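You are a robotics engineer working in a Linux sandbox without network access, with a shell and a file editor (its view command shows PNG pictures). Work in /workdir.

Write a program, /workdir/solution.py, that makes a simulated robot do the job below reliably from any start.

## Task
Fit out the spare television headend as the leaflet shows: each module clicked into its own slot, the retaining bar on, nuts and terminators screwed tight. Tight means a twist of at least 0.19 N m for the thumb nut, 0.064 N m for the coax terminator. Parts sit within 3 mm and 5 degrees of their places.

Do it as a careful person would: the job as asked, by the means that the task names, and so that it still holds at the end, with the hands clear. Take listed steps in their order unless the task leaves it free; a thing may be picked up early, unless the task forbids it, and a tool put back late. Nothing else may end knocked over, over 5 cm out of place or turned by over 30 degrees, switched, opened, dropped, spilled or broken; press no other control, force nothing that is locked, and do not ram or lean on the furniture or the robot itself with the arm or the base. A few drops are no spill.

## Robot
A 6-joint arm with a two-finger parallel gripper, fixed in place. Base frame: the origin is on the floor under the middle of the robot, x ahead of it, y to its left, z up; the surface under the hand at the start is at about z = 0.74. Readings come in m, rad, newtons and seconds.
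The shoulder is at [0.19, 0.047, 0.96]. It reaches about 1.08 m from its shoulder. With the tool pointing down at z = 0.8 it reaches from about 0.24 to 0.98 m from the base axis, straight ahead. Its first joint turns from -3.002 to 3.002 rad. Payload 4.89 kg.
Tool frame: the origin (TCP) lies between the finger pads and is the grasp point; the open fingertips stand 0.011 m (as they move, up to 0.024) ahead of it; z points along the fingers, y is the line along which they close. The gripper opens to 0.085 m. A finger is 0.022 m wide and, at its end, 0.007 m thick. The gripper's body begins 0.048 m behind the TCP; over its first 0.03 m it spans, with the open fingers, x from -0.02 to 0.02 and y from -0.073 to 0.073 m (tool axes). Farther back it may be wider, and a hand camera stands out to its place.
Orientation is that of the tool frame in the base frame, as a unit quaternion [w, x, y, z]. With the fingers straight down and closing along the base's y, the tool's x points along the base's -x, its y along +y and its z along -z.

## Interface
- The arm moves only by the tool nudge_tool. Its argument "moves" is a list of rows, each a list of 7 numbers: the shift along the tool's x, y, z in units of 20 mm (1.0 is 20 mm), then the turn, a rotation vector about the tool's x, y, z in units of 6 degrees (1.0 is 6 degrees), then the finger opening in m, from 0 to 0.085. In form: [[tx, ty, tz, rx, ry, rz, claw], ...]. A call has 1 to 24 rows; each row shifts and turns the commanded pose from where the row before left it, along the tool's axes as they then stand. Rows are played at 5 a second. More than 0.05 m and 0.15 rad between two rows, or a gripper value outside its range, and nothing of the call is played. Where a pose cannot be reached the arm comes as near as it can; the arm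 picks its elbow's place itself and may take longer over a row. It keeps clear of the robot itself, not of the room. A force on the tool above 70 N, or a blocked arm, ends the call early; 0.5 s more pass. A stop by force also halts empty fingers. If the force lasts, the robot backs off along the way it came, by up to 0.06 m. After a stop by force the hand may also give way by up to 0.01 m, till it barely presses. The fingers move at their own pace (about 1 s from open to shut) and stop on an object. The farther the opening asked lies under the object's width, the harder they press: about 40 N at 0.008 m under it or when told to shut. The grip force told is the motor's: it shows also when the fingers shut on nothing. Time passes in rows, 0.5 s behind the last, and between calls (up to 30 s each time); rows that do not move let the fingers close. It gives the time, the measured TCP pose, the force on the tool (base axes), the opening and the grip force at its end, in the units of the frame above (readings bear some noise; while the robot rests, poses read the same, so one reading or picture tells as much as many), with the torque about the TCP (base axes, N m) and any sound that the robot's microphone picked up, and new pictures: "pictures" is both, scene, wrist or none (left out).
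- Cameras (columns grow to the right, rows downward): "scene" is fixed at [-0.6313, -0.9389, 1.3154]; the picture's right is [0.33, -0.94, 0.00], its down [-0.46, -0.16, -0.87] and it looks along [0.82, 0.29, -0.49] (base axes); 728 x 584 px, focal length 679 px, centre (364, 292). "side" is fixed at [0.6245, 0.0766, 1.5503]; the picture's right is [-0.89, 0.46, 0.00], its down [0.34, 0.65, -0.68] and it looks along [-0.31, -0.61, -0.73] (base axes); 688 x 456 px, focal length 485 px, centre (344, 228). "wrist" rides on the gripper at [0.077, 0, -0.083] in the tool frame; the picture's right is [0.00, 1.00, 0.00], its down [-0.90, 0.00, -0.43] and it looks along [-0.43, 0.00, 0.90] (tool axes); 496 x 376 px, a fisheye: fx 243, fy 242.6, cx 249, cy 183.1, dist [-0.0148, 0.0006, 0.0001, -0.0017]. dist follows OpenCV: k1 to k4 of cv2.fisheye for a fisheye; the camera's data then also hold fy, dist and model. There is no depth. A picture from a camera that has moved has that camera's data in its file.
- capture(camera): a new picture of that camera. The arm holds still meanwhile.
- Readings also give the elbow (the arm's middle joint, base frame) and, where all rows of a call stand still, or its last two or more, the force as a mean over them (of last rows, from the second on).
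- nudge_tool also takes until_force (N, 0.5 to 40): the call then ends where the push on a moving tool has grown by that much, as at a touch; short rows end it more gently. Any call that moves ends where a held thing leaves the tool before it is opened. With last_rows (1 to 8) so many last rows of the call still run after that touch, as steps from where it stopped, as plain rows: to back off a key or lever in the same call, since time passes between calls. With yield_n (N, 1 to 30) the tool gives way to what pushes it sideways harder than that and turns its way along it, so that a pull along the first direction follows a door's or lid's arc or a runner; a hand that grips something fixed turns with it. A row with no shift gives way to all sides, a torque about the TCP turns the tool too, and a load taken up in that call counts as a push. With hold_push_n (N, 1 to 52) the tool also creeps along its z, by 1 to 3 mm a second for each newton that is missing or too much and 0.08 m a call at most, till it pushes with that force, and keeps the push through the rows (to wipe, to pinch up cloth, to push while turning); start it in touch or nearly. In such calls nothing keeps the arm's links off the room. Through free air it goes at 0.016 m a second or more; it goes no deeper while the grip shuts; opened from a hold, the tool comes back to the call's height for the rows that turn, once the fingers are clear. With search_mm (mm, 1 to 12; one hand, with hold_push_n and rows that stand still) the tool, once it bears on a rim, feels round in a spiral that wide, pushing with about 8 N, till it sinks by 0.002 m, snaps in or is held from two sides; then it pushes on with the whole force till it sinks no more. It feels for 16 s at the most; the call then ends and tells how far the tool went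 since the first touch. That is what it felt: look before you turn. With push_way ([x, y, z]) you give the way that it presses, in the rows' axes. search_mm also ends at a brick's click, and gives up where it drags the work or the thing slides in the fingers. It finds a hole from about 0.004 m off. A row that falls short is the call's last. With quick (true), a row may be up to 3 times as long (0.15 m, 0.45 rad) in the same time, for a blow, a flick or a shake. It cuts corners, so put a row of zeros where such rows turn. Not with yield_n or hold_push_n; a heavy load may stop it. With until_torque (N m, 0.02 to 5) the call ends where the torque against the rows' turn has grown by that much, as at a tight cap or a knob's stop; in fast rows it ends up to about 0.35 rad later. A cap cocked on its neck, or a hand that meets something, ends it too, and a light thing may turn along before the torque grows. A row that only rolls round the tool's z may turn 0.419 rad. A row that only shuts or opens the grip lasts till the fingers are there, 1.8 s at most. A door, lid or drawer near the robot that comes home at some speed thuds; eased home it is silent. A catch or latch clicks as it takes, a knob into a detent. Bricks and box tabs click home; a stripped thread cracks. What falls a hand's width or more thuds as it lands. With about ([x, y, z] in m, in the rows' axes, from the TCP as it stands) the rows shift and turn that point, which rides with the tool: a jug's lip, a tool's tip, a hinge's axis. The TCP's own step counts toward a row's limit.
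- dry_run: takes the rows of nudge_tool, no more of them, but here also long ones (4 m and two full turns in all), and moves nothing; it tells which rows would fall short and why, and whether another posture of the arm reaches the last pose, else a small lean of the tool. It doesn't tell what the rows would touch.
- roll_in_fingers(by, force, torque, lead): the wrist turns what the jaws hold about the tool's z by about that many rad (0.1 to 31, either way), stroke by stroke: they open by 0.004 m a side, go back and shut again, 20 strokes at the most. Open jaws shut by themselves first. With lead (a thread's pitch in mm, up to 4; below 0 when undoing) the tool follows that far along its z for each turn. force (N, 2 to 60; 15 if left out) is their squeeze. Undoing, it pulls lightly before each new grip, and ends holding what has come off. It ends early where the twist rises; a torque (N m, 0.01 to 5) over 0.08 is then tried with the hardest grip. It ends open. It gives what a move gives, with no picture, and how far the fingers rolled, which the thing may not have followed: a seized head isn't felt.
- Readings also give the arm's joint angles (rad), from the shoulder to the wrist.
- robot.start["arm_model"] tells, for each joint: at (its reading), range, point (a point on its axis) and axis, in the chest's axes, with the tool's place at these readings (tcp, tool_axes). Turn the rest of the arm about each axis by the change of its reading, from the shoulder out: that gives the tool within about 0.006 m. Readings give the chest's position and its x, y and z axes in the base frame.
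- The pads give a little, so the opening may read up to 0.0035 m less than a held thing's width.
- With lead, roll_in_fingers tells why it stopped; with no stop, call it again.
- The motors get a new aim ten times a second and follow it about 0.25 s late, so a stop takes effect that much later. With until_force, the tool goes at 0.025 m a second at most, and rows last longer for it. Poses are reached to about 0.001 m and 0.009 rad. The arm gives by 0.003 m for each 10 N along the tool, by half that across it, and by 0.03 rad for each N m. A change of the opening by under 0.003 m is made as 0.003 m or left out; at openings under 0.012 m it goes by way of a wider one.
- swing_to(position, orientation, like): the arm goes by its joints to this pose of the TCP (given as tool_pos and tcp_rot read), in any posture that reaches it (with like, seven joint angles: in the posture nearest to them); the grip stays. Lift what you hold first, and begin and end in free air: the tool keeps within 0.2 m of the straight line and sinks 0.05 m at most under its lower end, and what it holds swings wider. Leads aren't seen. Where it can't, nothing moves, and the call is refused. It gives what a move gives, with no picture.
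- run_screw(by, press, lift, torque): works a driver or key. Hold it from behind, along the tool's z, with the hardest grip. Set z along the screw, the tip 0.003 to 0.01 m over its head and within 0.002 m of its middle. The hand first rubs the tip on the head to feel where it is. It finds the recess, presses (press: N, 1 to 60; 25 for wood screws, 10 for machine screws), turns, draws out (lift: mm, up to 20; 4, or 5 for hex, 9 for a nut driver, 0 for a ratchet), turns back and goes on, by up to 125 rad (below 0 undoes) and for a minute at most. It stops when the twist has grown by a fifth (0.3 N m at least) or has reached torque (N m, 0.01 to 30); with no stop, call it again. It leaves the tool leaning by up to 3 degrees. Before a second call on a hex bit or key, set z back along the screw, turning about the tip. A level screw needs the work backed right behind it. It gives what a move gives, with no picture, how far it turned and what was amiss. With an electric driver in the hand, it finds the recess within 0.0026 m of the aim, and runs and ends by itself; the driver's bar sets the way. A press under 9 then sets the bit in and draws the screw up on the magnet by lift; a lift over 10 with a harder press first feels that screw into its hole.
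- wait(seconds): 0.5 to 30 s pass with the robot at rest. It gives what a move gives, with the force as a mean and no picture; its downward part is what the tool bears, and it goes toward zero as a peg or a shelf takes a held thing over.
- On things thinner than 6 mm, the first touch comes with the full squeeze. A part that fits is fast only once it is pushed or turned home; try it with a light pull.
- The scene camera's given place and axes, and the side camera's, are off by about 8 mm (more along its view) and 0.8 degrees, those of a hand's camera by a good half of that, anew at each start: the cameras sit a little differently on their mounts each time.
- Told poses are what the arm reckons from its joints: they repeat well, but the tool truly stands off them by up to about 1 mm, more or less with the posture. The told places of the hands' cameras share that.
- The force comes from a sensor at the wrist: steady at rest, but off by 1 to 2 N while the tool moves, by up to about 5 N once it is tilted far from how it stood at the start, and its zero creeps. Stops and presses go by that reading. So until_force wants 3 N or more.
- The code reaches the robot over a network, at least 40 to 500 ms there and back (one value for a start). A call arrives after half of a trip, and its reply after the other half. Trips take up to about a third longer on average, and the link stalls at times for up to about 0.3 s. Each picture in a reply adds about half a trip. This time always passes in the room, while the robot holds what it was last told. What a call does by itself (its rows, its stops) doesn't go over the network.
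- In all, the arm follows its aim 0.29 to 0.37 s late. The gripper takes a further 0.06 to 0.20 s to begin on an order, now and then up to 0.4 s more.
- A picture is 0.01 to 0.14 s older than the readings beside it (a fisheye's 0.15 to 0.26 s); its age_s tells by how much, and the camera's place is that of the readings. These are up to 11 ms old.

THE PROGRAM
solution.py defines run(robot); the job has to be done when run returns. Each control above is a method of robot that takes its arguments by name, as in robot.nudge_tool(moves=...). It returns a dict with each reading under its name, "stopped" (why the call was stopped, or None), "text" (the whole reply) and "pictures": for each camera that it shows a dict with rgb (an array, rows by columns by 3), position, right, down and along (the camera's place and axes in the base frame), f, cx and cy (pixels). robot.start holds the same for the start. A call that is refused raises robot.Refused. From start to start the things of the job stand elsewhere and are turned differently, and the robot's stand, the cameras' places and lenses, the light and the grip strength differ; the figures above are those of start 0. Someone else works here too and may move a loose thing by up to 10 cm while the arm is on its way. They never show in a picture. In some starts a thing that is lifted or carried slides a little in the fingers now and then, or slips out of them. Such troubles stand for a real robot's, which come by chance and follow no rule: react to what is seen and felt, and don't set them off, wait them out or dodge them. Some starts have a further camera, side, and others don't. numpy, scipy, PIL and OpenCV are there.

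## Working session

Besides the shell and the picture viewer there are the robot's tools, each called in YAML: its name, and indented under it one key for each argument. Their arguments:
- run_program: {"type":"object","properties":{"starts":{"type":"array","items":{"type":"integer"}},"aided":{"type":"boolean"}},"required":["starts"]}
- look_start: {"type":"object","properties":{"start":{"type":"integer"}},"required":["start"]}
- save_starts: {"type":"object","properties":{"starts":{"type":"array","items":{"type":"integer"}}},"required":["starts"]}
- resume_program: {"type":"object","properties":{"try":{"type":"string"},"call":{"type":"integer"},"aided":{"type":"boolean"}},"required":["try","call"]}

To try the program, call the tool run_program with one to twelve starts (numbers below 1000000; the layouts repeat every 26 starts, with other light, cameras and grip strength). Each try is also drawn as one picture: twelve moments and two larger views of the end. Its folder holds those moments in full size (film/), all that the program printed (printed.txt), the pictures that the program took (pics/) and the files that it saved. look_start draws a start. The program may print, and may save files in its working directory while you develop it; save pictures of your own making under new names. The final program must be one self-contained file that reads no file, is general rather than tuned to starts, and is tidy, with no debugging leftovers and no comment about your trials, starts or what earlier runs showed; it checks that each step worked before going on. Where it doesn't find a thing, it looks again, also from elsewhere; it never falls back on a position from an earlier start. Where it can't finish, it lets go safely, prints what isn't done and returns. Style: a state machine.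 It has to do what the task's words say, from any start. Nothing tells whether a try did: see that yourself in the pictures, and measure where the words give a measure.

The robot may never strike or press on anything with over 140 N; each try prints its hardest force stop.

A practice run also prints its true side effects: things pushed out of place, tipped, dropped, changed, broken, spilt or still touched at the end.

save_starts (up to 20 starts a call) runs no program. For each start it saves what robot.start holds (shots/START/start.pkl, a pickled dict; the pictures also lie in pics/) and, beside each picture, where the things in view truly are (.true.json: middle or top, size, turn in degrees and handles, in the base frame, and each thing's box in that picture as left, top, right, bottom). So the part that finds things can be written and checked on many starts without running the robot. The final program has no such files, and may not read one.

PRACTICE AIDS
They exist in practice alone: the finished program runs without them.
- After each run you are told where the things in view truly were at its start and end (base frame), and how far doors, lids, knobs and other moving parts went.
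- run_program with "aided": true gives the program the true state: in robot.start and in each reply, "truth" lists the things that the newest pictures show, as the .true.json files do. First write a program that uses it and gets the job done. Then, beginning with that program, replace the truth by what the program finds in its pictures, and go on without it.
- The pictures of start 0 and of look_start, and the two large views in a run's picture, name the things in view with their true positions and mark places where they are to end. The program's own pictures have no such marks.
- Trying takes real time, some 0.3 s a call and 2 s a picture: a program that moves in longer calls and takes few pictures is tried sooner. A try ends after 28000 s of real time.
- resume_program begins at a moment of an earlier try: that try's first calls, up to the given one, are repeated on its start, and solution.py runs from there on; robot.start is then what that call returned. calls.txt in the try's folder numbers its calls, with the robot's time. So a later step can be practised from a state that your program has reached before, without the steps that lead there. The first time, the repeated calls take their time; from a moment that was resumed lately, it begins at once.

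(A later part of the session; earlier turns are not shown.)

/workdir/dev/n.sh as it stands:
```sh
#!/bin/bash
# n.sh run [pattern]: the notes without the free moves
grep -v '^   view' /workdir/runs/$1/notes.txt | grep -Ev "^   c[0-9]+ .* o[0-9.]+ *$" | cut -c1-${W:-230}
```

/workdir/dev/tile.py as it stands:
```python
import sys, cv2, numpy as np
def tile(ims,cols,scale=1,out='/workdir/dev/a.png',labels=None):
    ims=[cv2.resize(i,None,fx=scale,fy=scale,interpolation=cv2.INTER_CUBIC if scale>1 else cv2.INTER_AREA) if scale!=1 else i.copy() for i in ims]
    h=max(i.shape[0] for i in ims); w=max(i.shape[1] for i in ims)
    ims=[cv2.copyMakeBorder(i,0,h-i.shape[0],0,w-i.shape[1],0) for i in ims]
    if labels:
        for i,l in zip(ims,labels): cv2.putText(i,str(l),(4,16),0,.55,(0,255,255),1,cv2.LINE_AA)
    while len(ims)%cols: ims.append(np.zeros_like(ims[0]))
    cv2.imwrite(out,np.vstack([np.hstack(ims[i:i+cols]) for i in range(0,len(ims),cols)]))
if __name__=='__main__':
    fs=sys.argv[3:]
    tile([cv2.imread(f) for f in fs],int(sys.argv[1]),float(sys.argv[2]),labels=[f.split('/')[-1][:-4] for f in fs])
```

```bash
cd /workdir; cat src/f4_scene.py
```

```text
from f3_search import *  # BUILD-DROP


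# --------------------------------------------------------------------------------------------
# What is known of the table and the things on it
# --------------------------------------------------------------------------------------------
class Thing:
    """A part has a `seat` in the chassis's frame, and is clear of the chassis `hover` above it. An unknown `pose` is None."""

    def __init__(self, name, kind, seat=None, hover=0.117, thread=None):
        self.name, self.kind, self.shape = name, kind, kind.shape
        self.seat, self.hover, self.thread = seat, hover, thread
        self.pose = None
        self.done = False
        self.setbacks = self.moves = 0

    @property
    def centre(self):
        return apply(self.pose, self.shape.centre)

    @property
    def is_module(self):
        return self.seat is not None and self.seat[1, 3] == 0


Thread = collections.namedtuple("Thread", "pitch torque top")  # mm, N m, and the height of the stud or port in mm


def parts_list():
    """The parts in the leaflet's order."""
    def at(x, y=0, z=PLATE):
        return shift(x * MM, y * MM, z * MM)

    def card(colour, x):
        return Thing(f"{colour} card", module_kind(22, "light" if colour == "white" else colour, (IN_POCKET - BODY - 8) * MM), at(x))

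    nut = cap_kind(Shape(cylinder(25, (5, 17), bevel=0.7), cylinder(14, (0, 5.5))), "dark", [UP, -UP, X])
    terminator = cap_kind(Shape(cylinder(15, (0, 20), bevel=0.7)), "brass", [UP, -UP, X])
    return [Thing("power module", module_kind(44, "light"), at(-136)),
            card("orange", -99), card("blue", -73), card("white", -47), card("green", -21), card("purple", 5), card("yellow", 31),
            Thing("blank filler", module_kind(22, "dark", plug=False), at(57)),
            Thing("fan module", module_kind(34, "teal"), at(89)),
            Thing("retaining bar", bar_kind(), at(np.mean(STUDS), STUD_Y, WASHER_TOP + BAR_HEIGHT / 2), 0.036),
            *[Thing(f"{side} thumb nut", nut, at(x, STUD_Y, WASHER_TOP + BAR_HEIGHT), 0.022, Thread(1.0, 0.25, STUD_TOP))
              for side, x in zip(("left", "right"), STUDS)],
            *[Thing(f"{side} terminator", terminator, at(PORT_X, y, 95), 0.022, Thread(0.8, 0.09, PORT_TOP))
              for side, y in zip(("front", "rear"), PORTS)]]


Fit = collections.namedtuple("Fit", "merit pose")  # the merit runs from 0 to 1
SURE, FAIR = 0.72, 0.55


def best_fit(*fits):
    return max(fits, key=lambda fit: fit.merit)


class Scene:
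    def __init__(self):
        half_turn = [rot_z(np.pi)]
        self.table = 0.74
        self.chassis = Thing("chassis", Kind(chassis_shape(), "red frame", twins=half_turn))
        self.easel = Thing("leaflet", Kind(easel_shape(), "light"))
        self.card_stand = Thing("card stand", Kind(Shape(box(180, 220, (0, 36))), "wood", turns=half_turn))
        self.module_stand = Thing("module stand", Kind(Shape(box(131, 110, (0, 36))), "wood", turns=half_turn))
        self.holders = [self.chassis, self.card_stand, self.module_stand]
        self.parts = parts_list()
        self.things = [*self.holders, self.easel, *self.parts]
        self.floor = self.bare = None  # a grid over the table, and the distance of each of its points from clutter or an edge
        self.limits = [(Shape(box(3000, 3000, (0, 275))), shift(z=self.table))]  # what the arm stays out of, besides the things
        self.clutter = []
        self.rng = np.random.default_rng(0)

    def placed(self, *without):
        return [(thing.shape, thing.pose) for thing in self.things if thing.pose is not None and thing not in without]

    def space(self, kinematics, *without):
        clutter = [(shape, T) for shape, T in self.clutter
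                   if all(part.pose is None or np.linalg.norm((part.centre - T[:3, 3])[:2]) > part.shape.radius + 0.03 for part in self.parts)]
        return Space(kinematics, self.table, self.placed(*without) + self.limits + clutter)

    def seat(self, part):
        return self.chassis.pose @ part.seat

    def put_chassis(self, T):
        self.chassis.pose = T
        for part in self.parts:
            if part.done:
                part.pose = self.seat(part)

    # ---- finding things ----

    def sighting(self, thing, view):
        others = [other for other in self.things if other is not thing and other.pose is not None]
        alike = [(other.shape, other.pose) for other in others if other.kind.colour == thing.kind.colour]
        return Sighting(view, thing.kind.colour, self.placed(thing), alike)

    def views_of(self, thing, point, views, count=5):
        """The views that show the surroundings of a point best."""
        points = point + 0.5 * (thing.shape.bounds - thing.shape.centre) * (1, 1, 0)
        shown = [np.mean(view.sees(points) & (sight(view.eye, points, self.placed(thing), 0) > 0.95)) for view in views]
        worth = [share / (0.2 + np.linalg.norm(view.eye - point)) for share, view in zip(shown, views)]
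        return [views[i] for i in np.argsort(worth)[::-1][:count] if shown[i] > 0.2]

    def sunk(self, thing, T, *without):
        """How deep a thing would reach into the table or into others."""
        points = apply(T, thing.kind.facets[0])
        room = Solids(self.placed(thing, *without) + [(PEDESTAL, np.eye(4))]).room(np.column_stack([points, 0 * points[:, 0]]))
        return -min(room, points[:, 2].min() - self.table)

    def refine(self, thing, poses, sightings, spread=(4, 4, 0.4, 0.3, 0.3, 4)):
        """Fits the edges, from the likeliest of the poses and of their twins."""
        kind, views = thing.kind, [s.view for s in sightings]
        poses = np.array([*poses, *[kind.flipped(T, turn) for T in poses for turn in kind.twins]])
        scores = rating(kind, sightings, poses)
        fits = []
        for i in kind.unlike(poses, scores, 3, 0.1 * kind.girth):
            if scores[i] >= 0.8 * scores.max():
                T, support = fit_edges(thing.shape, poses[i], views, self.placed(thing), spread, reaches=(5, 3, 2, 1.5, 1.2))
                if thing.seat is not None and self.sunk(thing, T, *(self.holders if T[2, 2] > 0.9 else ())) > 4.5 * MM:
                    support /= 2
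                fits.append(Fit(np.sqrt(support * likeness(kind, sightings, [T])[0]), T))
        return best_fit(*fits)

    def find(self, thing, views, floor, tossed=False):
        """Seeks a thing over a floor grid; a `tossed` one also on top of other things."""
        kind, rng, centre = thing.kind, self.rng, thing.shape.centre
        sightings = {view: self.sighting(thing, view) for view in views}
        heights = np.arange(0.008, 0.18, 0.012) if tossed else np.unique([round(apply(T, centre)[2], 3) for T in kind.found_as])
        best = Fit(0.0, None)
        for cloud, odds in itertools.islice(patches_of_colour(kind, list(sightings.values()), floor, heights), 4):
            near = [sightings[view] for view in self.views_of(thing, odds @ cloud, views)]
            if len(near) < 2:
                continue
            count = 110 * int(kind.shape.radius / kind.girth + 3)
            centres = rng.choice(cloud, count, p=odds) + rng.normal(size=(count, 3)) * CELL / 2
            rests = np.array(kind.found_as)[rng.integers(len(kind.found_as), size=count)]
            seeds = nudged(rests, centre, centres * (1, 1, 0) + self.table * UP, rng.uniform(-np.pi, np.pi, (count, 1)) * UP)
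            poses = climb(kind, near, seeds, SLIDING, rng)
            best = best_fit(best, self.refine(thing, poses, near))
            if best.merit < SURE and thing.seat is not None:
                turns = rng.normal(size=(count, 3)) * rng.random((count, 1)) ** 2
                tumbled = nudged(seeds, centre, centres - seeds[:, :3] @ np.r_[centre, 1], turns)
                fit = self.refine(thing, climb(kind, near, np.vstack([poses, tumbled]), TUMBLING, rng), near, (4, 4, 4, 5, 5, 5))
                best = best_fit(best, Fit(fit.merit - 0.04, fit.pose))
            if best.merit > (FAIR if thing.seat is None else 0.65):
                break
        trace_fit("find", thing, best, views, self)  # BUILD-DROP
        return best

    def seek(self, thing, views, floor, least=FAIR, tossed=False):
        """Tells whether the thing was found, and notes its pose if so."""
        fit = self.find(thing, views, floor, tossed)
        if fit.merit > least:
            thing.pose = fit.pose
        return fit.merit > least

    def seek_near(self, part, views, spot):
        """The same for a part that was lost over a spot: it may have fallen into its seat."""
        if np.linalg.norm((self.seat(part)[:2, 3] - spot[:2])) < 0.04:
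            seats = [shift(z=rise) @ self.seat(part) for rise in (0.002, 0.007)]
            fit = self.refine(part, seats, [self.sighting(part, view) for view in views], (1, 1, 3, 1, 1, 1))
            trace_fit("at seat", part, fit, views, self)  # BUILD-DROP
            if fit.merit > 0.6:
                part.pose = fit.pose
                return True
        return self.seek(part, views, grid(shift(*spot), 0.25, 0.25), tossed=True)

    def refresh(self, spot, views, without):
        """Measures again the loose things around a spot, or all of them."""
        for thing in [self.card_stand, self.module_stand, *self.parts]:
            if thing is not without and thing.pose is not None and not thing.done:
                near = self.views_of(thing, thing.centre, views, 3)
                if len(near) > 1 and (spot is None or np.linalg.norm((thing.centre - spot)[:2]) < 0.12 + thing.shape.radius):
                    self.follow(thing, near)

    def is_placed(self, part):
        """Tells whether a part stands in its slot, on the studs or on its thread, home or not."""
        seat = self.seat(part)
        rise = np.clip((part.centre - apply(seat, part.shape.centre))[2], 0, 0.03 if part.is_module else 0.011 if part.thread else 0)
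        return part.kind.differ(shift(z=-rise) @ part.pose, seat) < 4.5 * MM

    def follow(self, thing, views):
        """Measures a thing where it was, or else seeks it near by. Tells whether it was found."""
        spread = (4, 4, 1.5, 2, 2, 4) if thing.seat is not None else (4, 4, 0.4, 0.3, 0.3, 4)
        fit = self.refine(thing, [thing.pose], [self.sighting(thing, view) for view in views], spread)
        trace_fit("follow", thing, fit, views, self)  # BUILD-DROP
        if fit.merit < SURE:
            reach = 0.12 + thing.shape.radius
            other = self.find(thing, views, grid(shift(*thing.centre[:2], self.table), reach, reach), tossed=thing.setbacks > 0)
            fit = best_fit(fit, Fit(other.merit - 0.03, other.pose))
        if fit.merit > FAIR:
            thing.pose = fit.pose
        return fit.merit > FAIR

    def find_cards(self, views):
        """Tells the cards in the stand's pockets apart by the colour of their tops."""
        cards = [part for part in self.parts if part.name.endswith("card") and part.pose is None]
        pockets = [self.card_stand.pose @ shift(x * MM, y * MM, IN_POCKET * MM) for x, y in POCKETS]
        top = np.array([(0, y, FLANGE) for y in (-40, -30, -20, 37)] + [(0, y, HANDLE_TOP) for y in (-3, 0, 3)]) * MM
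        for card in cards:
            shares = glow([Sighting(view, card.kind.colour) for view in views], np.array([apply(T, top) for T in pockets])).mean(axis=1)
            card.pose = pockets[shares.argmax()] if shares.max() > 0.3 else None
        for card in cards:
            if card.pose is not None:
                fit = self.refine(card, [card.pose], [self.sighting(card, view) for view in views])
                trace_fit("pocket", card, fit, views, self)  # BUILD-DROP
                card.pose = fit.pose if fit.merit > 0.45 else None
        self.follow(self.card_stand, views)

    def square_up(self, views, mount_spread=None):
        """Fits the chassis by the rim of its red, and tells its ends apart: the plate is closed at the end of the ports."""
        level = shift(*self.chassis.pose[:2, 3], self.table) @ rot_z(yaw_of(self.chassis.pose))
        T, _ = fit_edges(self.chassis.shape, level, views, [], (20, 20, 0.01, 0.01, 0.01, 5), reaches=(25, 16, 10, 6, 4),
                         mount_spread=mount_spread, edges=red_rim)
        plate = np.array([(x, y, PLATE) for x in (115, 122, 129) for y in (-20, 0, 20)]) * MM
        sightings = [Sighting(view, "red") for view in views]
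        self.put_chassis(max(T, T @ rot_z(np.pi), key=lambda T: glow(sightings, apply(T, plate)).mean()))

    def calibrate(self, views, height_spread):
        """Fits the chassis, the table's height and the camera's seat on the hand together. Tells whether that worked."""
        chassis = self.chassis
        level = shift(z=self.table - chassis.pose[2, 3]) @ chassis.pose
        T, support = fit_edges(chassis.shape, level, views, [], (10, 10, height_spread, 0.01, 0.01, 3),
                               reaches=(5, 4, 3, 3, 2, 2, 1.5, 1.2), mount_spread=(4, 4, 4, 1, 1, 1))
        trace_fit("calibrate", chassis, Fit(support, T), views, self)  # BUILD-DROP
        if support > 0.66:
            self.put_chassis(T)
            self.table = T[2, 3]
        else:
            views[0].camera.correction = np.eye(4)
        return support > 0.66

    def sight_chassis(self, view, load):
        """The chassis's pose as one close view shows it, past the placed shapes of the load; None if it is not there."""
        chassis, others = self.chassis, self.placed(self.chassis) + load
        if len(outline_in(view, chassis.shape, chassis.pose, others)[0]) < 60:
            return chassis.pose
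        T, support = fit_edges(chassis.shape, chassis.pose, [view], others, (1, 1, 0.1, 0.01, 0.01, 0.3), reaches=(4, 3, 2, 1.5, 1.2))
        trace_fit("sight", chassis, Fit(support, T), [view], self)  # BUILD-DROP
        return T if support > 0.55 and chassis.kind.differ(T, chassis.pose) < 3 * MM else None

    def polish(self, part, views):
        """Fits a part's pose once more; one that rests may only slide and turn on its support."""
        level = part.kind.settled(part.pose, self.table)
        T, spread = (part.pose, (2, 2, 1, 1, 1, 2)) if level is None else (level, (2, 2, 0.02, 0.02, 0.02, 2))
        part.pose = fit_edges(part.shape, T, views, self.placed(part), spread, reaches=(2.5, 2, 1.5, 1.2))[0]
        trace_fit("polish" if level is None else "level", part, Fit(1, part.pose), views, self)  # BUILD-DROP

    def confirm(self, part, view):
        """Tells whether one view shows the part where it is thought to be."""
        T, support = fit_edges(part.shape, part.pose, [view], self.placed(part), (2, 2, 0.5, 0.5, 0.5, 2), reaches=(5, 3, 2, 1.5))
        fit = Fit(np.sqrt(support * likeness(part.kind, [self.sighting(part, view)], [T])[0]), T)
        trace_fit("confirm", part, fit, [view], self)  # BUILD-DROP
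        return fit.merit > 0.45 and part.kind.differ(T, part.pose) < 6 * MM

    def hole_contrast(self, cap, T, views):
        """How much darker than its rim the middle of the end at the origin of T looks; None if no view shows it."""
        angles = np.arange(12) * 30 * DEG
        ring = np.column_stack([np.cos(angles), np.sin(angles), 0 * angles])
        hole, rim = apply(T, MM * ring), apply(T, ring * 5.8 * MM)
        contrasts = []
        for view in views:
            if -T[:3, 2] @ unit(view.eye - T[:3, 3]) > 0.45 and view.sees(rim).all() and sight(view.eye, hole, self.placed(cap), 0).min() > 0.98:
                bright = view.tones[..., 0]
                contrasts.append(np.median(sample(bright, view.project(rim))) - np.median(sample(bright, view.project(hole))))
        return np.mean(contrasts) if contrasts else None

    def orient(self, cap, views):
        """Tells the open end of a nut or terminator by its dark hole. Tells whether either end was seen."""
        flipped = cap.kind.flipped(cap.pose, cap.kind.twins[0])
        here, there = self.hole_contrast(cap, cap.pose, views), self.hole_contrast(cap, flipped, views)
        note(f"  hole {here} {there}")  # BUILD-DROP
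        if (HOLE if here is None else here) < (HOLE if there is None else there):
            cap.pose = flipped
        return here is not None or there is not None

    def in_fingers(self, part, view, expected):
        """The pose of a held part in the tool's frame, measured in one view."""
        kind, rng, tool = part.kind, self.rng, view.tool
        sightings = [Sighting(view, kind.colour)]
        moves = rng.normal(size=(200, 6)) * np.repeat([6 * MM, 8 * DEG], 3) * PINCHED * rng.random((200, 1))
        start = tool @ expected
        seeds = nudged(np.array([start] * 200), apply(inv(start), tool[:3, 3]), moves[:, :3] @ tool[:3, :3].T, moves[:, 3:] @ tool[:3, :3].T)
        poses = climb(kind, sightings, seeds, PINCHED, rng, tool[:3, :3])
        fits = []
        for T in (start, poses[rating(kind, sightings, poses).argmax()]):
            T, support = fit_edges(part.shape, T, [view], [], (2, 0.4, 2, 0.3, 2, 0.3), tool, reaches=(5, 3, 2, 1.5))
            fits.append(Fit(support, T))
            trace_fit("held", part, fits[-1], [view], self, expected=start)  # BUILD-DROP
        fit = best_fit(fits[0], Fit(fits[1].merit - 0.12, fits[1].pose))
        return inv(tool) @ fit.pose if fit.merit > 0.35 else expected

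    # ---- the table top ----

    def map_table(self, views):
        """Finds the table's far edge and the leaflet, by where the table shows bare."""
        plane = self.chassis.pose
        self.floor = grid(plane, 0.85, 0.6)
        shown = [sample(view.shows("table") * view.open, view.project(self.floor)) for view in views]
        bare = cv2.morphologyEx(np.uint8(np.max(shown, axis=0) > 0.6), cv2.MORPH_OPEN, np.ones((3, 3), np.uint8))
        _, labels, sizes, _ = cv2.connectedComponentsWithStats(bare)
        top = np.argwhere(labels == 1 + sizes[1:, cv2.CC_STAT_AREA].argmax())[:, ::-1].astype(np.int32)
        self.top = cv2.fillConvexPoly(np.zeros_like(bare), cv2.convexHull(top), 1) > 0
        far = apply(inv(plane), self.floor[self.top])[:, 1].max() / MM
        self.limits = [(Shape(box(4000, (far, far + 900), (0, 1500))), plane), (Shape(box(3000, 3000, (0, 125))), plane)]

        half = self.easel.shape.high[0]
        inner = [(x, y, 0) for x in np.linspace(-1, 1, 15) * (half - 0.008) for y in (0.008, 0.03, 0.08)]
        outer = [(x, y, 0) for x in np.linspace(-half, half, 15) for y in (-0.008, -0.03)]
        outer += [(side * (half + x), y, 0) for side in (-1, 1) for x in (0.008, 0.03) for y in (0.01, 0.04, 0.07)]
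        blurred = cv2.GaussianBlur(np.float32(bare), (0, 0), 1)
        best = Fit(0.0, None)
        for turn in np.arange(-60, 61, 2) * DEG:
            kernel = np.zeros((121, 121), np.float32)
            for points, sign in ((inner, -1), (outer, 1)):
                x, y, _ = np.round(apply(rot_z(turn), points) / CELL).astype(int).T + 60
                kernel[y, x] = sign / len(points)
            match = cv2.filter2D(blurred, -1, kernel, borderType=cv2.BORDER_CONSTANT) * self.top
            peak = np.unravel_index(match.argmax(), match.shape)
            best = best_fit(best, Fit(match[peak], shift(*self.floor[peak]) @ rot_z(yaw_of(plane) + turn)))
        trace_fit("footprint", self.easel, best, views, self)  # BUILD-DROP
        if best.merit > FAIR:
            self.easel.pose = fit_edges(self.easel.shape, best.pose, views, self.placed(self.easel), (4, 4, 0.4, 0.1, 0.1, 1))[0]

    def map_clutter(self, views):
        """Marks what stands on the table besides the known things."""
        sightings = [Sighting(view, "table", self.placed()) for view in views]
        seen, bare = np.sum([s.at(apply(s.back, self.floor + 2 * MM * UP)) for s in sightings], axis=0)
        clutter = cv2.morphologyEx(np.uint8((seen > 0.5) & (bare < 0.3) & self.top), cv2.MORPH_OPEN, np.ones((5, 5), np.uint8))
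        self.bare = CELL * cv2.distanceTransform(np.uint8(self.top & (clutter == 0)), cv2.DIST_L2, 3)
        self.limits, self.clutter = self.limits[:1], []
        for outline in cv2.findContours(clutter, cv2.RETR_EXTERNAL, cv2.CHAIN_APPROX_SIMPLE)[0]:
            middle, size, angle = cv2.minAreaRect(self.floor[outline[:, 0, 1], outline[:, 0, 0], :2].astype(np.float32))
            if min(size) > 0.035:
                self.clutter.append((Shape(box(size[0] / MM + 10, size[1] / MM + 10, (0, 130))), shift(*middle, self.table) @ rot_z(angle * DEG)))


HOLE = 0.4
```

```bash
cd /workdir; cat src/g_arm.py src/tracing.py dev/rec.py dev/show.py
```

```text
from h_plan import *  # BUILD-DROP


# --------------------------------------------------------------------------------------------
# The arm
# --------------------------------------------------------------------------------------------
class Setback(Exception):
    """A step did not work; the job looks again and goes on."""


class Dropped(Setback):
    """The held part has left the fingers."""


def tool_pose(reply):
    w, x, y, z = reply["tcp_rot"]
    return pose(reply["tool_pos"], Rotation.from_quat([x, y, z, w]).as_rotvec())


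class Arm:
    def __init__(self, robot):
        self.robot = robot
        self.kin = Kinematics(robot.start)
        self.heard = ""  # every sound since this was last cleared
        self.take(robot.start)
        self.aim = self.tool  # the commanded pose, from which the next row counts
        self.claw = min(self.opening, 0.085)
        self.held_width = None
        self.camera = Camera(robot.start["pictures"]["wrist"], self.tool)

    def take(self, reply):
        self.reply = reply
        self.tool = tool_pose(reply)
        self.q = np.delete(reply["joint angles"], 2)
        self.opening = reply["opening"]
        self.stopped = reply["stopped"] or ""
        self.heard += str(reply.get("heard", ""))
        self.force = np.array(reply.get("mean force", reply["contact_force"]))

    def play(self, poses, still=0, **options):
        """Runs the tool through the poses. Tells whether it got to the end."""
        poses = list(poses)
        poses += [poses[-1] if poses else self.aim] * still
        calls = -(-len(poses) // 24)
        for part in np.array_split(np.arange(len(poses)), calls):
            rows, aim = [], self.aim
            for i in part:
                step, aim = inv(aim) @ poses[i], poses[i]
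                rows.append([*(step[:3, 3] / 0.02).tolist(), *(rotvec_of(step) / (6 * DEG)).tolist(), float(self.claw)])
            extra = {key: value for key, value in options.items() if key != "pictures" or part[-1] == len(poses) - 1}
            self.take(self.robot.nudge_tool(moves=rows, **extra))
            self.aim = aim
            trace_call(self, len(rows), extra)  # BUILD-DROP
            if self.stopped or "hold_push_n" in options:
                self.aim = self.tool
                break
        if self.held_width and self.opening < self.held_width - 5 * MM:
            raise Dropped("it slipped out of the fingers")
        return not self.stopped

    def line(self, goal, step=0.02, **options):
        distance, angle = gap(self.aim, goal)
        count = int(max(distance / step, angle / 0.1)) + 1
        return self.play([blend(self.aim, goal, (i + 1) / count) for i in range(count)], **options)

    def follow(self, route, step, **options):
        """Runs along joint waypoints, easing in and out at each, and comes to rest."""
        poses = []
        for a, b in zip(route, route[1:]):
            fine = [self.kin.forward(q) for q in np.linspace(a, b, 21)]
            length = np.cumsum([0] + [max(np.divide(gap(A, B), (step, 0.125))) for A, B in zip(fine, fine[1:])])
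            if length[-1] > 0.01:
                speeds = np.minimum(1, 0.4 * np.arange(1, int(length[-1]) + 4))
                speeds = np.minimum(speeds, speeds[::-1])
                marks = np.interp(np.cumsum(speeds) / speeds.sum() * length[-1], length, np.linspace(0, 1, 21))
                poses += [self.kin.forward(a + (b - a) * mark) for mark in [*marks, 1]]
        arrived = self.play(poses, still=2, **options)
        if arrived:
            self.aim = blend(self.aim, self.tool, 0.5)
        return arrived

    def touch(self, goal, force):
        """Creeps toward the goal. Tells whether the tool met something on the way."""
        return not self.line(goal, step=1.5 * MM, until_force=force, still=2)

    def grip(self, opening):
        self.claw = opening
        self.play([], still=1)

    def roll(self, thread):
        self.take(self.robot.roll_in_fingers(by=12, torque=thread.torque, lead=thread.pitch))
        self.aim, self.claw = self.tool, self.opening
        trace_call(self, 0, dict(roll=thread))  # BUILD-DROP

    def look(self):
        """The picture that came with the last reply, or a new one."""
        picture = (self.reply.get("pictures") or {}).get("wrist") or self.robot.capture(camera="wrist")["pictures"]["wrist"]
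        view = View(self.camera, picture, self.tool, self.opening)
        trace_view(self, view, picture)  # BUILD-DROP
        return view


class Pilot:
    """Takes the hand and its load through the known scene."""

    def __init__(self, arm, scene):
        self.arm, self.scene = arm, scene
        self.load = None  # the held part's surface, in the tool's frame

    def space(self):
        return self.scene.space(self.arm.kin)

    def travel(self, goals, opening=None, **options):
        """Goes to the first of the goals to which there is a clear way, and returns it; None if there is none."""
        arm, space = self.arm, self.space()
        opening = arm.claw if opening is None else opening
        width = arm.opening if self.load is not None else min(opening, arm.claw)
        for goal in goals:
            route = space.route(arm.q, goal, width, self.load)
            if route is not None:
                if opening < arm.claw:
                    arm.grip(opening)
                if not arm.follow(route, 0.045 if self.load is None else 0.03, **options):
                    raise Setback(f"the arm was stopped: {arm.stopped}")
                if opening > arm.claw:
                    arm.grip(opening)
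                return goal
        return None

    def reach(self, *goals, **options):
        goal = self.travel(goals, **options)
        if goal is None:
            raise Setback("there is no clear way")
        return goal

    def viewpoints(self, target, distance, wish, roll, subject, unlike):
        """Tool poses for a look at the target, each with a cost."""
        arm = self.arm
        directions = [-UP, wish] + [np.array([np.sin(t) * np.cos(a), np.sin(t) * np.sin(a), -np.cos(t)])
                                    for t in np.radians([14, 28, 42, 56]) for a in np.arange(12) * 30 * DEG]
        points = target[None] if subject is None else apply(subject.pose, subject.kind.facets[0][::4])
        others = [] if subject is None else self.scene.placed(subject)
        for direction in directions:
            if any(direction @ unit(target - view.eye) > np.cos(26 * DEG) for view in unlike):
                continue
            eye = target - distance * direction
            cost = np.arccos(min(1, direction @ wish)) + 1.5 * np.mean(sight(eye, points + 0.01 * unit(eye - points), others, 0) < 1)
            for turn in np.arange(12) * 30 * DEG if roll is None else roll + np.radians([0, 20, -20]):
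                T = frame(eye, (np.cos(turn), np.sin(turn), 0), direction) @ inv(arm.camera.mount)
                q = arm.kin.solve(T) if T[2, 2] < -0.45 else None
                if q is not None and q[2] > 0.3:
                    yield cost + 0.12 * np.abs(q - arm.q).max() + 0.3 * np.arccos(-T[2, 2]), T

    def look_at(self, target, distance, wish=-UP, roll=None, subject=None, unlike=()):
        """A list with one view of the target, from another side than those it is to be unlike; empty if there is no way."""
        arm, space = self.arm, self.space()
        opening = arm.claw if self.load is not None else 0.085
        options = [(cost + 0.6 * (far - 1), T) for far in (1, 1.35, 1.9)
                   for cost, T in self.viewpoints(np.asarray(target), far * distance, unit(wish), roll, subject, unlike)]
        goals = (T for _, T in sorted(options, key=lambda option: option[0]) if space.room(T, opening, self.load) > 0.02)
        wanted = dict(pictures="wrist") if opening <= arm.claw else {}
        return [] if self.travel(itertools.islice(goals, 12), opening, **wanted) is None else [arm.look()]

    def look_round(self, target, distance, count, subject=None, wish=-UP):
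        views = []
        for _ in range(count):
            views += self.look_at(target, distance, wish, subject=subject, unlike=views)
        return views
"""development only: logs calls, pictures and fits"""
import pickle, numpy as np, time, cv2
from a_geom import *
np.set_printoptions(suppress=True,linewidth=200,precision=4)
class LOG:
    f=None; p=None; views=0; calls=0; on=True; truth=None; t0=time.time()
def note(*a):
    if LOG.on=='print': print(*a); return
    if not LOG.on: return
    if LOG.f is None: LOG.f=open('notes.txt','w')
    print(*a,file=LOG.f,flush=True)
def dump(**k):
    if LOG.on is not True: return
    if LOG.p is None: LOG.p=open('log.pkl','wb')
    pickle.dump(k,LOG.p); LOG.p.flush()
KNOWN={'stopped','text','time','tool_pos','tcp_rot','contact_force','moment','opening','grip_force','joint angles','elbow','chest position','chest axes','pictures','truth','mean force','arm_model'}
def trace_call(arm,n,opt):
    l=arm.reply; LOG.calls+=1
    d=(arm.tool[:3,3]-arm.aim[:3,3])*1e3; r=rotvec_of(arm.tool@inv(arm.aim))*1e3
    ex={k.replace('the tool went since the first touch','went'):v for k,v in l.items() if k not in KNOWN and not k.startswith(('joints allow','stopped in'))}
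    o={k:v for k,v in opt.items() if k not in('pictures','push_way')}
    J=lambda a:str(a.tolist()).replace(' ','')
    note(f"   c{LOG.calls} t{l['time']} n{n} p{J((arm.tool[:3,3]*1e3).round(1))} d{J(d.round(1))} r{J(r.round(0).astype(int))} F{J(arm.force.round(1))} o{l['opening']}",o or '',(l['stopped'] or '')[:130],ex or '')
def trace_state(job,state):
    note(f"> {state.__name__} {job.part.name if job.part else ''} t{job.arm.reply['time']:.0f} w{time.time()-LOG.t0:.0f}")
def trace_view(arm,view,pic):
    view.id=LOG.views; LOG.views+=1; LOG.truth=arm.reply.get('truth') or LOG.truth
    dump(kind='view',id=view.id,pic={k:(cv2.imencode('.png',v)[1] if k=='rgb' else v) for k,v in pic.items()},tool=arm.tool,opening=arm.opening,call=LOG.calls,truth=LOG.truth,t=arm.reply['time'])
    note(f'   view {view.id}')
TRUE={'card':'channel card','nut':'thumb nut','terminator':'coax terminator','chassis':'headend chassis'}
def trace_fit(how,thing,fit,views,scene,expected=None):
    msg=''
    if fit.pose is not None:
        c=apply(fit.pose,thing.shape.centre)
        if scene.chassis.pose is not None: msg+=f' at{(apply(inv(scene.chassis.pose),c)*1e3).round().astype(int).tolist()} tilt{np.arccos(np.clip(fit.pose[2,2],-1,1))/DEG:.0f}'.replace(', ',',')
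        if expected is not None:
            D=inv(views[0].tool)@fit.pose@inv(expected)@views[0].tool; msg+=f' slid{(D[:3,3]*1e3).round(1).tolist()}{(rotvec_of(D)/DEG).round(1).tolist()}'.replace(', ',',')
        elif thing.pose is not None: msg+=f' moved {thing.kind.differ(fit.pose,thing.pose)*1e3:.1f}'
        n=TRUE.get(thing.name.split()[-1],thing.name); ts=[np.array(t['centre'])-c for t in LOG.truth or [] if t['name']==n]
        if ts: msg+=f' TRUE{(min(ts,key=np.linalg.norm)*1e3).round(1).tolist()}'.replace(', ',',')
    note(f'  {how} {thing.name} {fit.merit:.2f}{msg} cpu{time.process_time():.0f}')
    dump(kind='fit',how=how,name=thing.name,merit=fit.merit,pose=fit.pose,expected=expected,views=[v.id for v in views],poses={t.name:t.pose for t in scene.things},table=scene.table,correction=views[0].camera.correction,tone=views[0].camera.table_tone,call=LOG.calls)
import sys,glob,pickle,time; sys.path.insert(0,'/workdir/src'); sys.path.insert(0,'/workdir/dev')
from i_job import *
from tile import tile
from data import draw
LOG.on='print'
def records(run):
    f=open(f'/workdir/runs/{run}/log.pkl','rb')
    while True:
        try: yield pickle.load(f)
        except Exception: return
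class Run:
    def __init__(s,run):
        s.V={}; s.F=[]; s.cam=None; s.truth={}
        for r in records(run):
            if r['kind']=='view':
                p=dict(r['pic']); p['rgb']=cv2.imdecode(p['rgb'],1)
                s.cam=s.cam or Camera(p,r['tool']); v=s.V[r['id']]=View(s.cam,p,r['tool'],r['opening']); v.id=r['id']; v.truth=r['truth']; v.call=r['call']
            elif r['kind']=='fit': s.F.append(r)
    def scene(s,f):
        sc=Scene(); sc.table=f['table']; s.cam.correction=f['correction']; s.cam.table_tone=f['tone']
        for t in sc.things: t.pose=f['poses'][t.name]
        return sc,next(t for t in sc.things if t.name==f['name']),[s.V[i] for i in f['views']]
    def fits(s,how=None,name=''): return [f for f in s.F if (how is None or f['how'] in how.split(',')) and name in f['name']]
    def pics(s,f,scale=2,margin=25):
        sc,t,vs=s.scene(f); return [draw(v,[(t.shape,f['pose'])]+([(t.shape,f['expected'])] if f['expected'] is not None else []),scale,margin) for v in vs]
# show.py run how name first count [scale] [cols] [margin]
from rec import *
R=Run(sys.argv[1]); F=R.fits(sys.argv[2],sys.argv[3])[int(sys.argv[4]):][:int(sys.argv[5])]
scale=float(sys.argv[6]) if len(sys.argv)>6 else 2; cols=int(sys.argv[7]) if len(sys.argv)>7 else 3; margin=int(sys.argv[8]) if len(sys.argv)>8 else 25
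ims=[];lab=[]
for f in F:
    if f['pose'] is None: continue
    p=R.pics(f,scale,margin); ims+=p; lab+=[f"{f['how']} {f['merit']:.2f} v{i}" for i in f['views']]
tile(ims,cols,1,labels=lab)
```

```bash
cd /workdir; for r in 014_start10; do echo == $r; W=200 dev/n.sh $r | sed -n '/^> choose/,$p' | head -150; done
```

```text
== 014_start10
> choose chassis t122 w239
> inspect retaining bar t122 w239
  follow retaining bar 0.87 at[-12,-114,6] tilt1 moved 0.7 TRUE[-0.3,1.2,0.0] cpu70
  level retaining bar 1.00 at[-12,-114,7] tilt0 moved 0.0 TRUE[-0.1,1.3,-0.6] cpu70
> plan retaining bar t161 w268
  plan cost 0.58 stops 0 grasp 10 w15 lift 0.025
> approach retaining bar t161 w269
  confirm retaining bar 0.93 at[-12,-114,7] tilt0 moved 0.8 TRUE[-0.5,1.4,-0.8] cpu70
  level retaining bar 1.00 at[-12,-114,7] tilt0 moved 0.0 TRUE[-0.3,1.4,-0.6] cpu70
> grasp retaining bar t168 w275
   c35 t172.4 n14 p[496.6,-35.1,767.7] d[0.3,0.2,-0.6] r[4,-1,1] F[-0.0,-0.3,-0.4] o0.0336 {'until_force': 6}  
> lift retaining bar t174 w281
   c37 t175.9 n6 p[496.4,-34.7,793.7] d[0.1,0.6,0.4] r[8,1,1] F[0.2,-0.2,-2.5] o0.0148 {'until_force': 15}  
> carry retaining bar t176 w283
  held retaining bar 0.97 at[-25,-44,139] tilt0 slid[-0.4,0.2,-0.7][-0.0,-0.3,0.2] TRUE[-0.6,1.3,-1.9] cpu71
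  held retaining bar 0.97 at[-25,-44,141] tilt1 slid[0.0,0.1,-1.8][-0.0,-1.2,0.2] TRUE[-0.5,1.2,-3.9] cpu71
  sight chassis 1.00 at[0,0,59] tilt0 moved 0.4 TRUE[-0.3,1.6,-0.8] cpu71
> lay_bar retaining bar t181 w292
   c40 t186.2 n15 p[576.5,-20.2,875.8] d[0.4,0.4,-0.4] r[1,-2,-5] F[0.1,0.1,-2.2] o0.0148 {'until_force': 4}  
   c41 t189.0 n14 p[576.3,-20.4,863.9] d[0.2,0.2,5.5] r[-3,-3,-5] F[0.1,0.0,0.0] o0.0148 {'until_force': 4} stopped in row 11: the force on the tool changed by as much as was asked; the commanded pose
> inspect retaining bar t193 w305
  follow retaining bar 0.90 at[-26,-44,102] tilt3 moved 2.7 TRUE[0.1,1.6,0.2] cpu73
  polish retaining bar 1.00 at[-26,-44,102] tilt3 moved 0.0 TRUE[0.2,1.5,0.4] cpu73
> plan retaining bar t202 w315
> tick_off retaining bar t202 w315
> choose retaining bar t202 w315
> inspect left thumb nut t202 w315
  follow left thumb nut 0.93 at[96,-195,7] tilt2 moved 1.6 TRUE[-0.3,1.1,0.7] cpu75
  hole None -0.05193758010864258
  level left thumb nut 1.00 at[96,-195,8] tilt0 moved 0.0 TRUE[-0.2,1.2,-1.1] cpu75
> plan left thumb nut t211 w324
  plan cost 0.46 stops 0 grasp 0 w25 lift 0.025
> approach left thumb nut t211 w324
  confirm left thumb nut 0.85 at[95,-195,8] tilt0 moved 0.7 TRUE[-0.1,0.5,-1.0] cpu75
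  level left thumb nut 1.00 at[96,-195,8] tilt0 moved 0.0 TRUE[-0.2,0.8,-1.1] cpu75
> grasp left thumb nut t216 w328
   c52 t220.8 n14 p[425.1,-197.1,769.0] d[-0.1,-0.3,0.1] r[4,3,-3] F[0.1,-0.7,-0.8] o0.0431 {'until_force': 6}  
> lift left thumb nut t222 w333
   c54 t224.3 n6 p[425.1,-197.2,793.8] d[-0.1,-0.4,-0.1] r[3,5,-3] F[0.4,-0.6,-1.4] o0.026 {'until_force': 15}  
> carry left thumb nut t224 w335
  held left thumb nut 0.85 at[-176,-43,140] tilt2 slid[0.1,0.1,0.3][-0.0,1.6,0.0] TRUE[0.3,0.8,-0.6] cpu76
  held left thumb nut 0.87 at[-176,-43,141] tilt5 slid[-0.1,0.2,-0.5][-0.0,4.9,0.0] TRUE[0.2,-0.2,-1.5] cpu76
  sight chassis 0.43 at[0,0,59] tilt0 moved 0.7 TRUE[-0.6,1.6,-0.8] cpu76
> find_chassis_again left thumb nut t230 w342
  follow chassis 0.92 at[0,0,59] tilt0 moved 0.7 TRUE[-0.2,1.7,-1.0] cpu79
  level chassis 1.00 at[0,0,59] tilt0 moved 0.0 TRUE[-0.1,1.7,-0.8] cpu79
!! left thumb nut: the chassis is not where it was
> back_off left thumb nut t242 w358
   c59 t244.3 n3 p[698.8,-118.9,1020.7] d[-0.2,-0.2,0.0] r[0,0,1] F[0.3,-0.8,-0.7] o0.026 {'until_force': 25}  
> plan_again left thumb nut t244 w360
> carry left thumb nut t244 w360
  held left thumb nut 0.91 at[-176,-44,140] tilt1 slid[-0.1,0.1,-0.0][-0.0,1.4,0.0] TRUE[-0.7,-0.1,-0.9] cpu80
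  held left thumb nut 0.91 at[-176,-44,141] tilt3 slid[-0.1,0.1,-0.6][-0.0,2.9,0.0] TRUE[-0.7,-0.7,-1.5] cpu80
  sight chassis 0.48 at[0,0,59] tilt0 moved 0.8 TRUE[-0.6,1.7,-0.9] cpu80
> find_chassis_again left thumb nut t248 w365
  follow chassis 0.92 at[0,0,59] tilt0 moved 0.6 TRUE[-0.2,1.7,-0.7] cpu82
  level chassis 1.00 at[0,0,59] tilt0 moved 0.0 TRUE[-0.2,1.8,-0.8] cpu83
!! left thumb nut: the chassis is not where it was
> back_off left thumb nut t260 w383
   c64 t262.5 n3 p[698.9,-119.2,1020.0] d[-0.2,-0.2,-0.6] r[0,0,1] F[-0.1,-0.1,-1.0] o0.026 {'until_force': 25}  
> plan_again left thumb nut t262 w386
> carry left thumb nut t262 w386
  held left thumb nut 0.85 at[-176,-44,140] tilt1 slid[-0.3,0.1,-0.3][-0.0,0.7,0.0] TRUE[-0.4,0.3,-0.8] cpu83
  held left thumb nut 0.84 at[-176,-44,140] tilt1 slid[-0.2,0.1,-0.5][-0.0,1.0,0.0] TRUE[-0.4,0.1,-1.0] cpu83
  sight chassis 0.41 at[0,0,59] tilt0 moved 0.5 TRUE[-0.4,1.6,-0.8] cpu83
> find_chassis_again left thumb nut t266 w394
  follow chassis 0.92 at[0,0,59] tilt0 moved 0.5 TRUE[-0.4,1.6,-0.8] cpu85
  level chassis 1.00 at[0,0,59] tilt0 moved 0.0 TRUE[-0.4,1.6,-0.8] cpu86
!! left thumb nut: the chassis is not where it was
> back_off left thumb nut t278 w415
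   c69 t280.5 n3 p[699.7,-119.2,1020.4] d[0.2,-0.1,-0.5] r[1,1,3] F[-0.2,-0.6,-0.7] o0.026 {'until_force': 25}  
> plan_again left thumb nut t280 w418
> carry left thumb nut t280 w418
  held left thumb nut 0.90 at[-176,-44,140] tilt0 slid[0.2,-0.0,-0.0][-0.0,0.1,0.0] TRUE[-0.0,0.0,-0.3] cpu86
  held left thumb nut 0.90 at[-176,-44,140] tilt1 slid[0.1,-0.0,-0.1][-0.0,0.5,0.0] TRUE[-0.0,-0.1,-0.4] cpu86
  sight chassis 0.38 at[0,0,59] tilt0 moved 0.1 TRUE[-0.4,1.7,-0.9] cpu86
> find_chassis_again left thumb nut t284 w424
  follow chassis 0.92 at[0,0,59] tilt0 moved 0.5 TRUE[-0.5,1.7,-0.8] cpu88
  level chassis 1.00 at[0,0,59] tilt0 moved 0.0 TRUE[-0.4,1.7,-0.8] cpu88
!! left thumb nut: the chassis is not where it was
> back_off left thumb nut t296 w441
   c74 t297.9 n3 p[699.2,-119.2,1020.9] d[0.0,-0.3,-0.1] r[0,1,0] F[0.1,-0.6,-0.9] o0.026 {'until_force': 25}  
> plan_again left thumb nut t298 w443
> carry left thumb nut t298 w444
  held left thumb nut 0.91 at[-175,-44,140] tilt0 slid[0.4,0.0,0.2][-0.0,0.1,0.0] TRUE[-0.4,-0.1,-1.1] cpu89
  held left thumb nut 0.88 at[-175,-44,140] tilt0 slid[0.5,0.1,-0.0][-0.0,0.3,0.0] TRUE[-0.5,-0.3,-1.3] cpu89
  sight chassis 0.51 at[0,0,59] tilt0 moved 0.4 TRUE[-0.5,2.0,-0.8] cpu89
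> find_chassis_again left thumb nut t302 w449
  follow chassis 0.93 at[0,0,59] tilt0 moved 0.4 TRUE[-0.4,1.7,-0.9] cpu91
  level chassis 1.00 at[0,0,59] tilt0 moved 0.0 TRUE[-0.3,1.7,-0.8] cpu91
!! left thumb nut: the chassis is not where it was
> back_off left thumb nut t313 w464
   c79 t315.4 n3 p[699.4,-118.9,1020.9] d[-0.2,-0.0,0.1] r[-4,0,1] F[0.0,-1.1,-1.0] o0.026 {'until_force': 25}  
> give_up left thumb nut t315 w466
   c82 t328.1 n14 p[400.2,308.3,773.6] d[-0.4,-0.2,0.1] r[-1,-1,0] F[-0.2,0.3,-0.7] o0.026 {'until_force': 3}  
   c83 t329.7 n13 p[400.3,308.3,769.7] d[-0.4,-0.2,12.5] r[-1,-1,0] F[0.2,0.1,-0.2] o0.026 {'until_force': 3} stopped in row 5: the force on the tool changed by as much as was asked; the commanded pos
> finish left thumb nut t336 w484
```

```bash
cd /workdir; for r in 014_start1; do echo == $r; W=260 dev/n.sh $r | sed -n '/^> start_thread/,$p' | head -120; done
```

```text
== 014_start1
> start_thread left thumb nut t235 w322
   c58 t239.5 n17 p[459.0,-425.7,889.3] d[-0.3,-0.3,9.5] r[-2,0,-2] F[-0.3,-0.5,1.4] o0.0257 {'until_force': 3} stopped in row 11: the force on the tool changed by as much as was asked; the commanded pose now lies on the row's line, as far al 
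   c59 t248.6 n6 p[460.5,-425.7,885.4] d[1.5,0.0,-3.9] r[10,13,6] F[-0.6,0.1,8.4] o0.0243 {'hold_push_n': 8, 'search_mm': 4} stopped in row 6: it sank and bears again, or is held from two sides; the commanded pose is now the measured one {'went': [0.0016, 0.0,
  on thread 5.6 of 9.1
> screw left thumb nut t249 w338
   c60 t302.0 n0 p[461.2,-425.5,883.5] d[0.0,0.0,0.0] r[0,0,0] F[-0.6,0.6,0.7] o0.0373 {'roll': Thread(pitch=1.0, torque=0.25, top=118.5)}  {'fingers rolled': 12.008, 'strokes': 5}
  screw 3.7 off [ 0.9 -0.6]
   c62 t357.4 n0 p[460.8,-424.7,882.6] d[0.0,0.0,0.0] r[0,0,0] F[-0.4,0.7,0.4] o0.0373 {'roll': Thread(pitch=1.0, torque=0.25, top=118.5)}  {'fingers rolled': 12.008, 'strokes': 6}
  screw 2.8 off [0.5 0.2]
   c64 t412.6 n0 p[460.9,-425.1,880.6] d[0.0,0.0,0.0] r[0,0,0] F[-0.5,0.6,0.2] o0.0373 {'roll': Thread(pitch=1.0, torque=0.25, top=118.5)}  {'fingers rolled': 12.008, 'strokes': 6}
  screw 0.8 off [ 0.6 -0.2]
   c66 t431.1 n0 p[460.9,-425.3,880.4] d[0.0,0.0,0.0] r[0,0,0] F[-0.6,0.6,-0.1] o0.0365 {'roll': Thread(pitch=1.0, torque=0.25, top=118.5)} the twist at the wrist rose to the torque asked for {'fingers rolled': 1.937, 'strokes': 3}
  screw 0.6 off [ 0.6 -0.4]
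> tick_off left thumb nut t434 w560
> choose left thumb nut t434 w560
> inspect right thumb nut t434 w560
  follow right thumb nut 0.95 at[304,-125,6] tilt2 moved 2.6 TRUE[-0.2,-0.1,-0.4] cpu76
  hole None -0.06151461601257324
  level right thumb nut 1.00 at[304,-125,8] tilt0 moved 0.0 TRUE[-0.0,0.0,-2.5] cpu76
> plan right thumb nut t450 w573
  plan cost 0.42 stops 0 grasp 0 w25 lift 0.025
> approach right thumb nut t450 w574
  confirm right thumb nut 0.91 at[303,-125,8] tilt0 moved 0.8 TRUE[-0.6,-0.5,-2.4] cpu76
  level right thumb nut 1.00 at[303,-125,8] tilt0 moved 0.0 TRUE[-0.4,-0.3,-2.5] cpu76
> grasp right thumb nut t455 w578
   c76 t460.5 n14 p[65.2,-705.6,770.7] d[-0.2,0.1,0.4] r[0,-4,3] F[-0.6,0.4,0.4] o0.0432 {'until_force': 6}  
> lift right thumb nut t462 w583
   c78 t464.2 n6 p[65.3,-705.3,795.0] d[-0.1,0.4,-0.3] r[0,-4,3] F[0.0,0.7,0.2] o0.0243 {'until_force': 15}  
> carry right thumb nut t464 w586
  held right thumb nut 0.71 at[124,-44,140] tilt2 slid[0.4,-0.2,0.5][0.0,1.4,-0.0] TRUE[-1.2,-0.6,-1.3] cpu77
  held right thumb nut 0.97 at[122,-44,141] tilt4 slid[0.7,-0.3,-0.6][0.0,3.8,-0.0] TRUE[-2.0,-1.5,-2.4] cpu77
  sight chassis 0.92 at[0,0,59] tilt0 moved 0.8 TRUE[0.4,-0.7,-2.2] cpu77
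> start_thread right thumb nut t469 w594
   c81 t472.8 n17 p[248.7,-637.2,890.0] d[0.2,-0.1,10.4] r[-1,0,0] F[-0.2,0.6,0.8] o0.0243 {'until_force': 3} stopped in row 10: the force on the tool changed by as much as was asked; the commanded pose now lies on the row's line, as far al 
   c82 t482.6 n6 p[251.0,-634.8,886.5] d[2.3,2.4,-3.5] r[-1,2,0] F[-0.6,1.6,8.1] o0.0243 {'hold_push_n': 8, 'search_mm': 4} stopped in row 6: it sank and bears again, or is held from two sides; the commanded pose is now the measured one {'went': [0.0026, 0.002
  on thread 6.9 of 9.1
> screw right thumb nut t483 w619
   c83 t537.2 n0 p[250.1,-636.5,884.9] d[0.0,0.0,0.0] r[0,0,0] F[-0.6,0.2,0.4] o0.0375 {'roll': Thread(pitch=1.0, torque=0.25, top=118.5)}  {'fingers rolled': 12.008, 'strokes': 6}
  screw 5.3 off [-1.1 -2.3]
   c85 t591.2 n0 p[249.5,-637.0,883.6] d[0.0,0.0,0.0] r[0,0,0] F[-0.3,-0.0,0.3] o0.0373 {'roll': Thread(pitch=1.0, torque=0.25, top=118.5)}  {'fingers rolled': 12.008, 'strokes': 6}
  screw 4.0 off [-1.7 -2.8]
   c87 t637.1 n0 p[249.7,-637.0,883.0] d[0.0,0.0,0.0] r[0,0,0] F[-0.8,0.1,0.0] o0.0373 {'roll': Thread(pitch=1.0, torque=0.25, top=118.5)}  {'fingers rolled': 12.008, 'strokes': 5}
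  screw 3.4 off [-1.5 -2.8]
   c89 t665.2 n0 p[249.4,-636.3,883.4] d[0.0,0.0,0.0] r[0,0,0] F[-0.2,-0.5,0.4] o0.0373 {'roll': Thread(pitch=1.0, torque=0.25, top=118.5)} the twist at the wrist rose to the torque asked for {'fingers rolled': 1.868, 'strokes': 3}
  screw 3.8 off [-1.8 -2.1]
!! right thumb nut: it did not come tight
> back_off right thumb nut t668 w856
   c92 t670.2 n3 p[249.4,-635.7,944.2] d[0.0,0.6,0.8] r[0,0,0] F[0.4,-0.4,0.3] o0.0435 {'until_force': 25}  
> inspect right thumb nut t670 w857
  follow right thumb nut 0.85 at[124,-44,116] tilt1 moved 1.5 TRUE[0.1,0.0,-0.4] cpu79
  hole None -0.057218074798583984
  polish right thumb nut 1.00 at[124,-44,116] tilt2 moved 0.0 TRUE[0.1,0.0,-0.3] cpu79
> plan right thumb nut t680 w868
> take_to_screw right thumb nut t680 w868
   c98 t687.4 n10 p[248.1,-636.0,877.8] d[-0.8,0.0,-0.3] r[-1,-3,0] F[-0.8,0.2,0.6] o0.0432 {'until_force': 6}  
> screw right thumb nut t687 w872
   c99 t702.0 n0 p[248.9,-636.9,878.1] d[0.0,0.0,0.0] r[0,0,0] F[-0.5,-0.2,0.8] o0.0397 {'roll': Thread(pitch=1.0, torque=0.25, top=118.5)} the twist at the wrist rose to the torque asked for {'fingers rolled': 0.454, 'strokes': 2}
  screw -1.3 off [ 0.  -0.9]
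> tick_off right thumb nut t706 w893
> choose right thumb nut t706 w893
> finish  t706 w893
```

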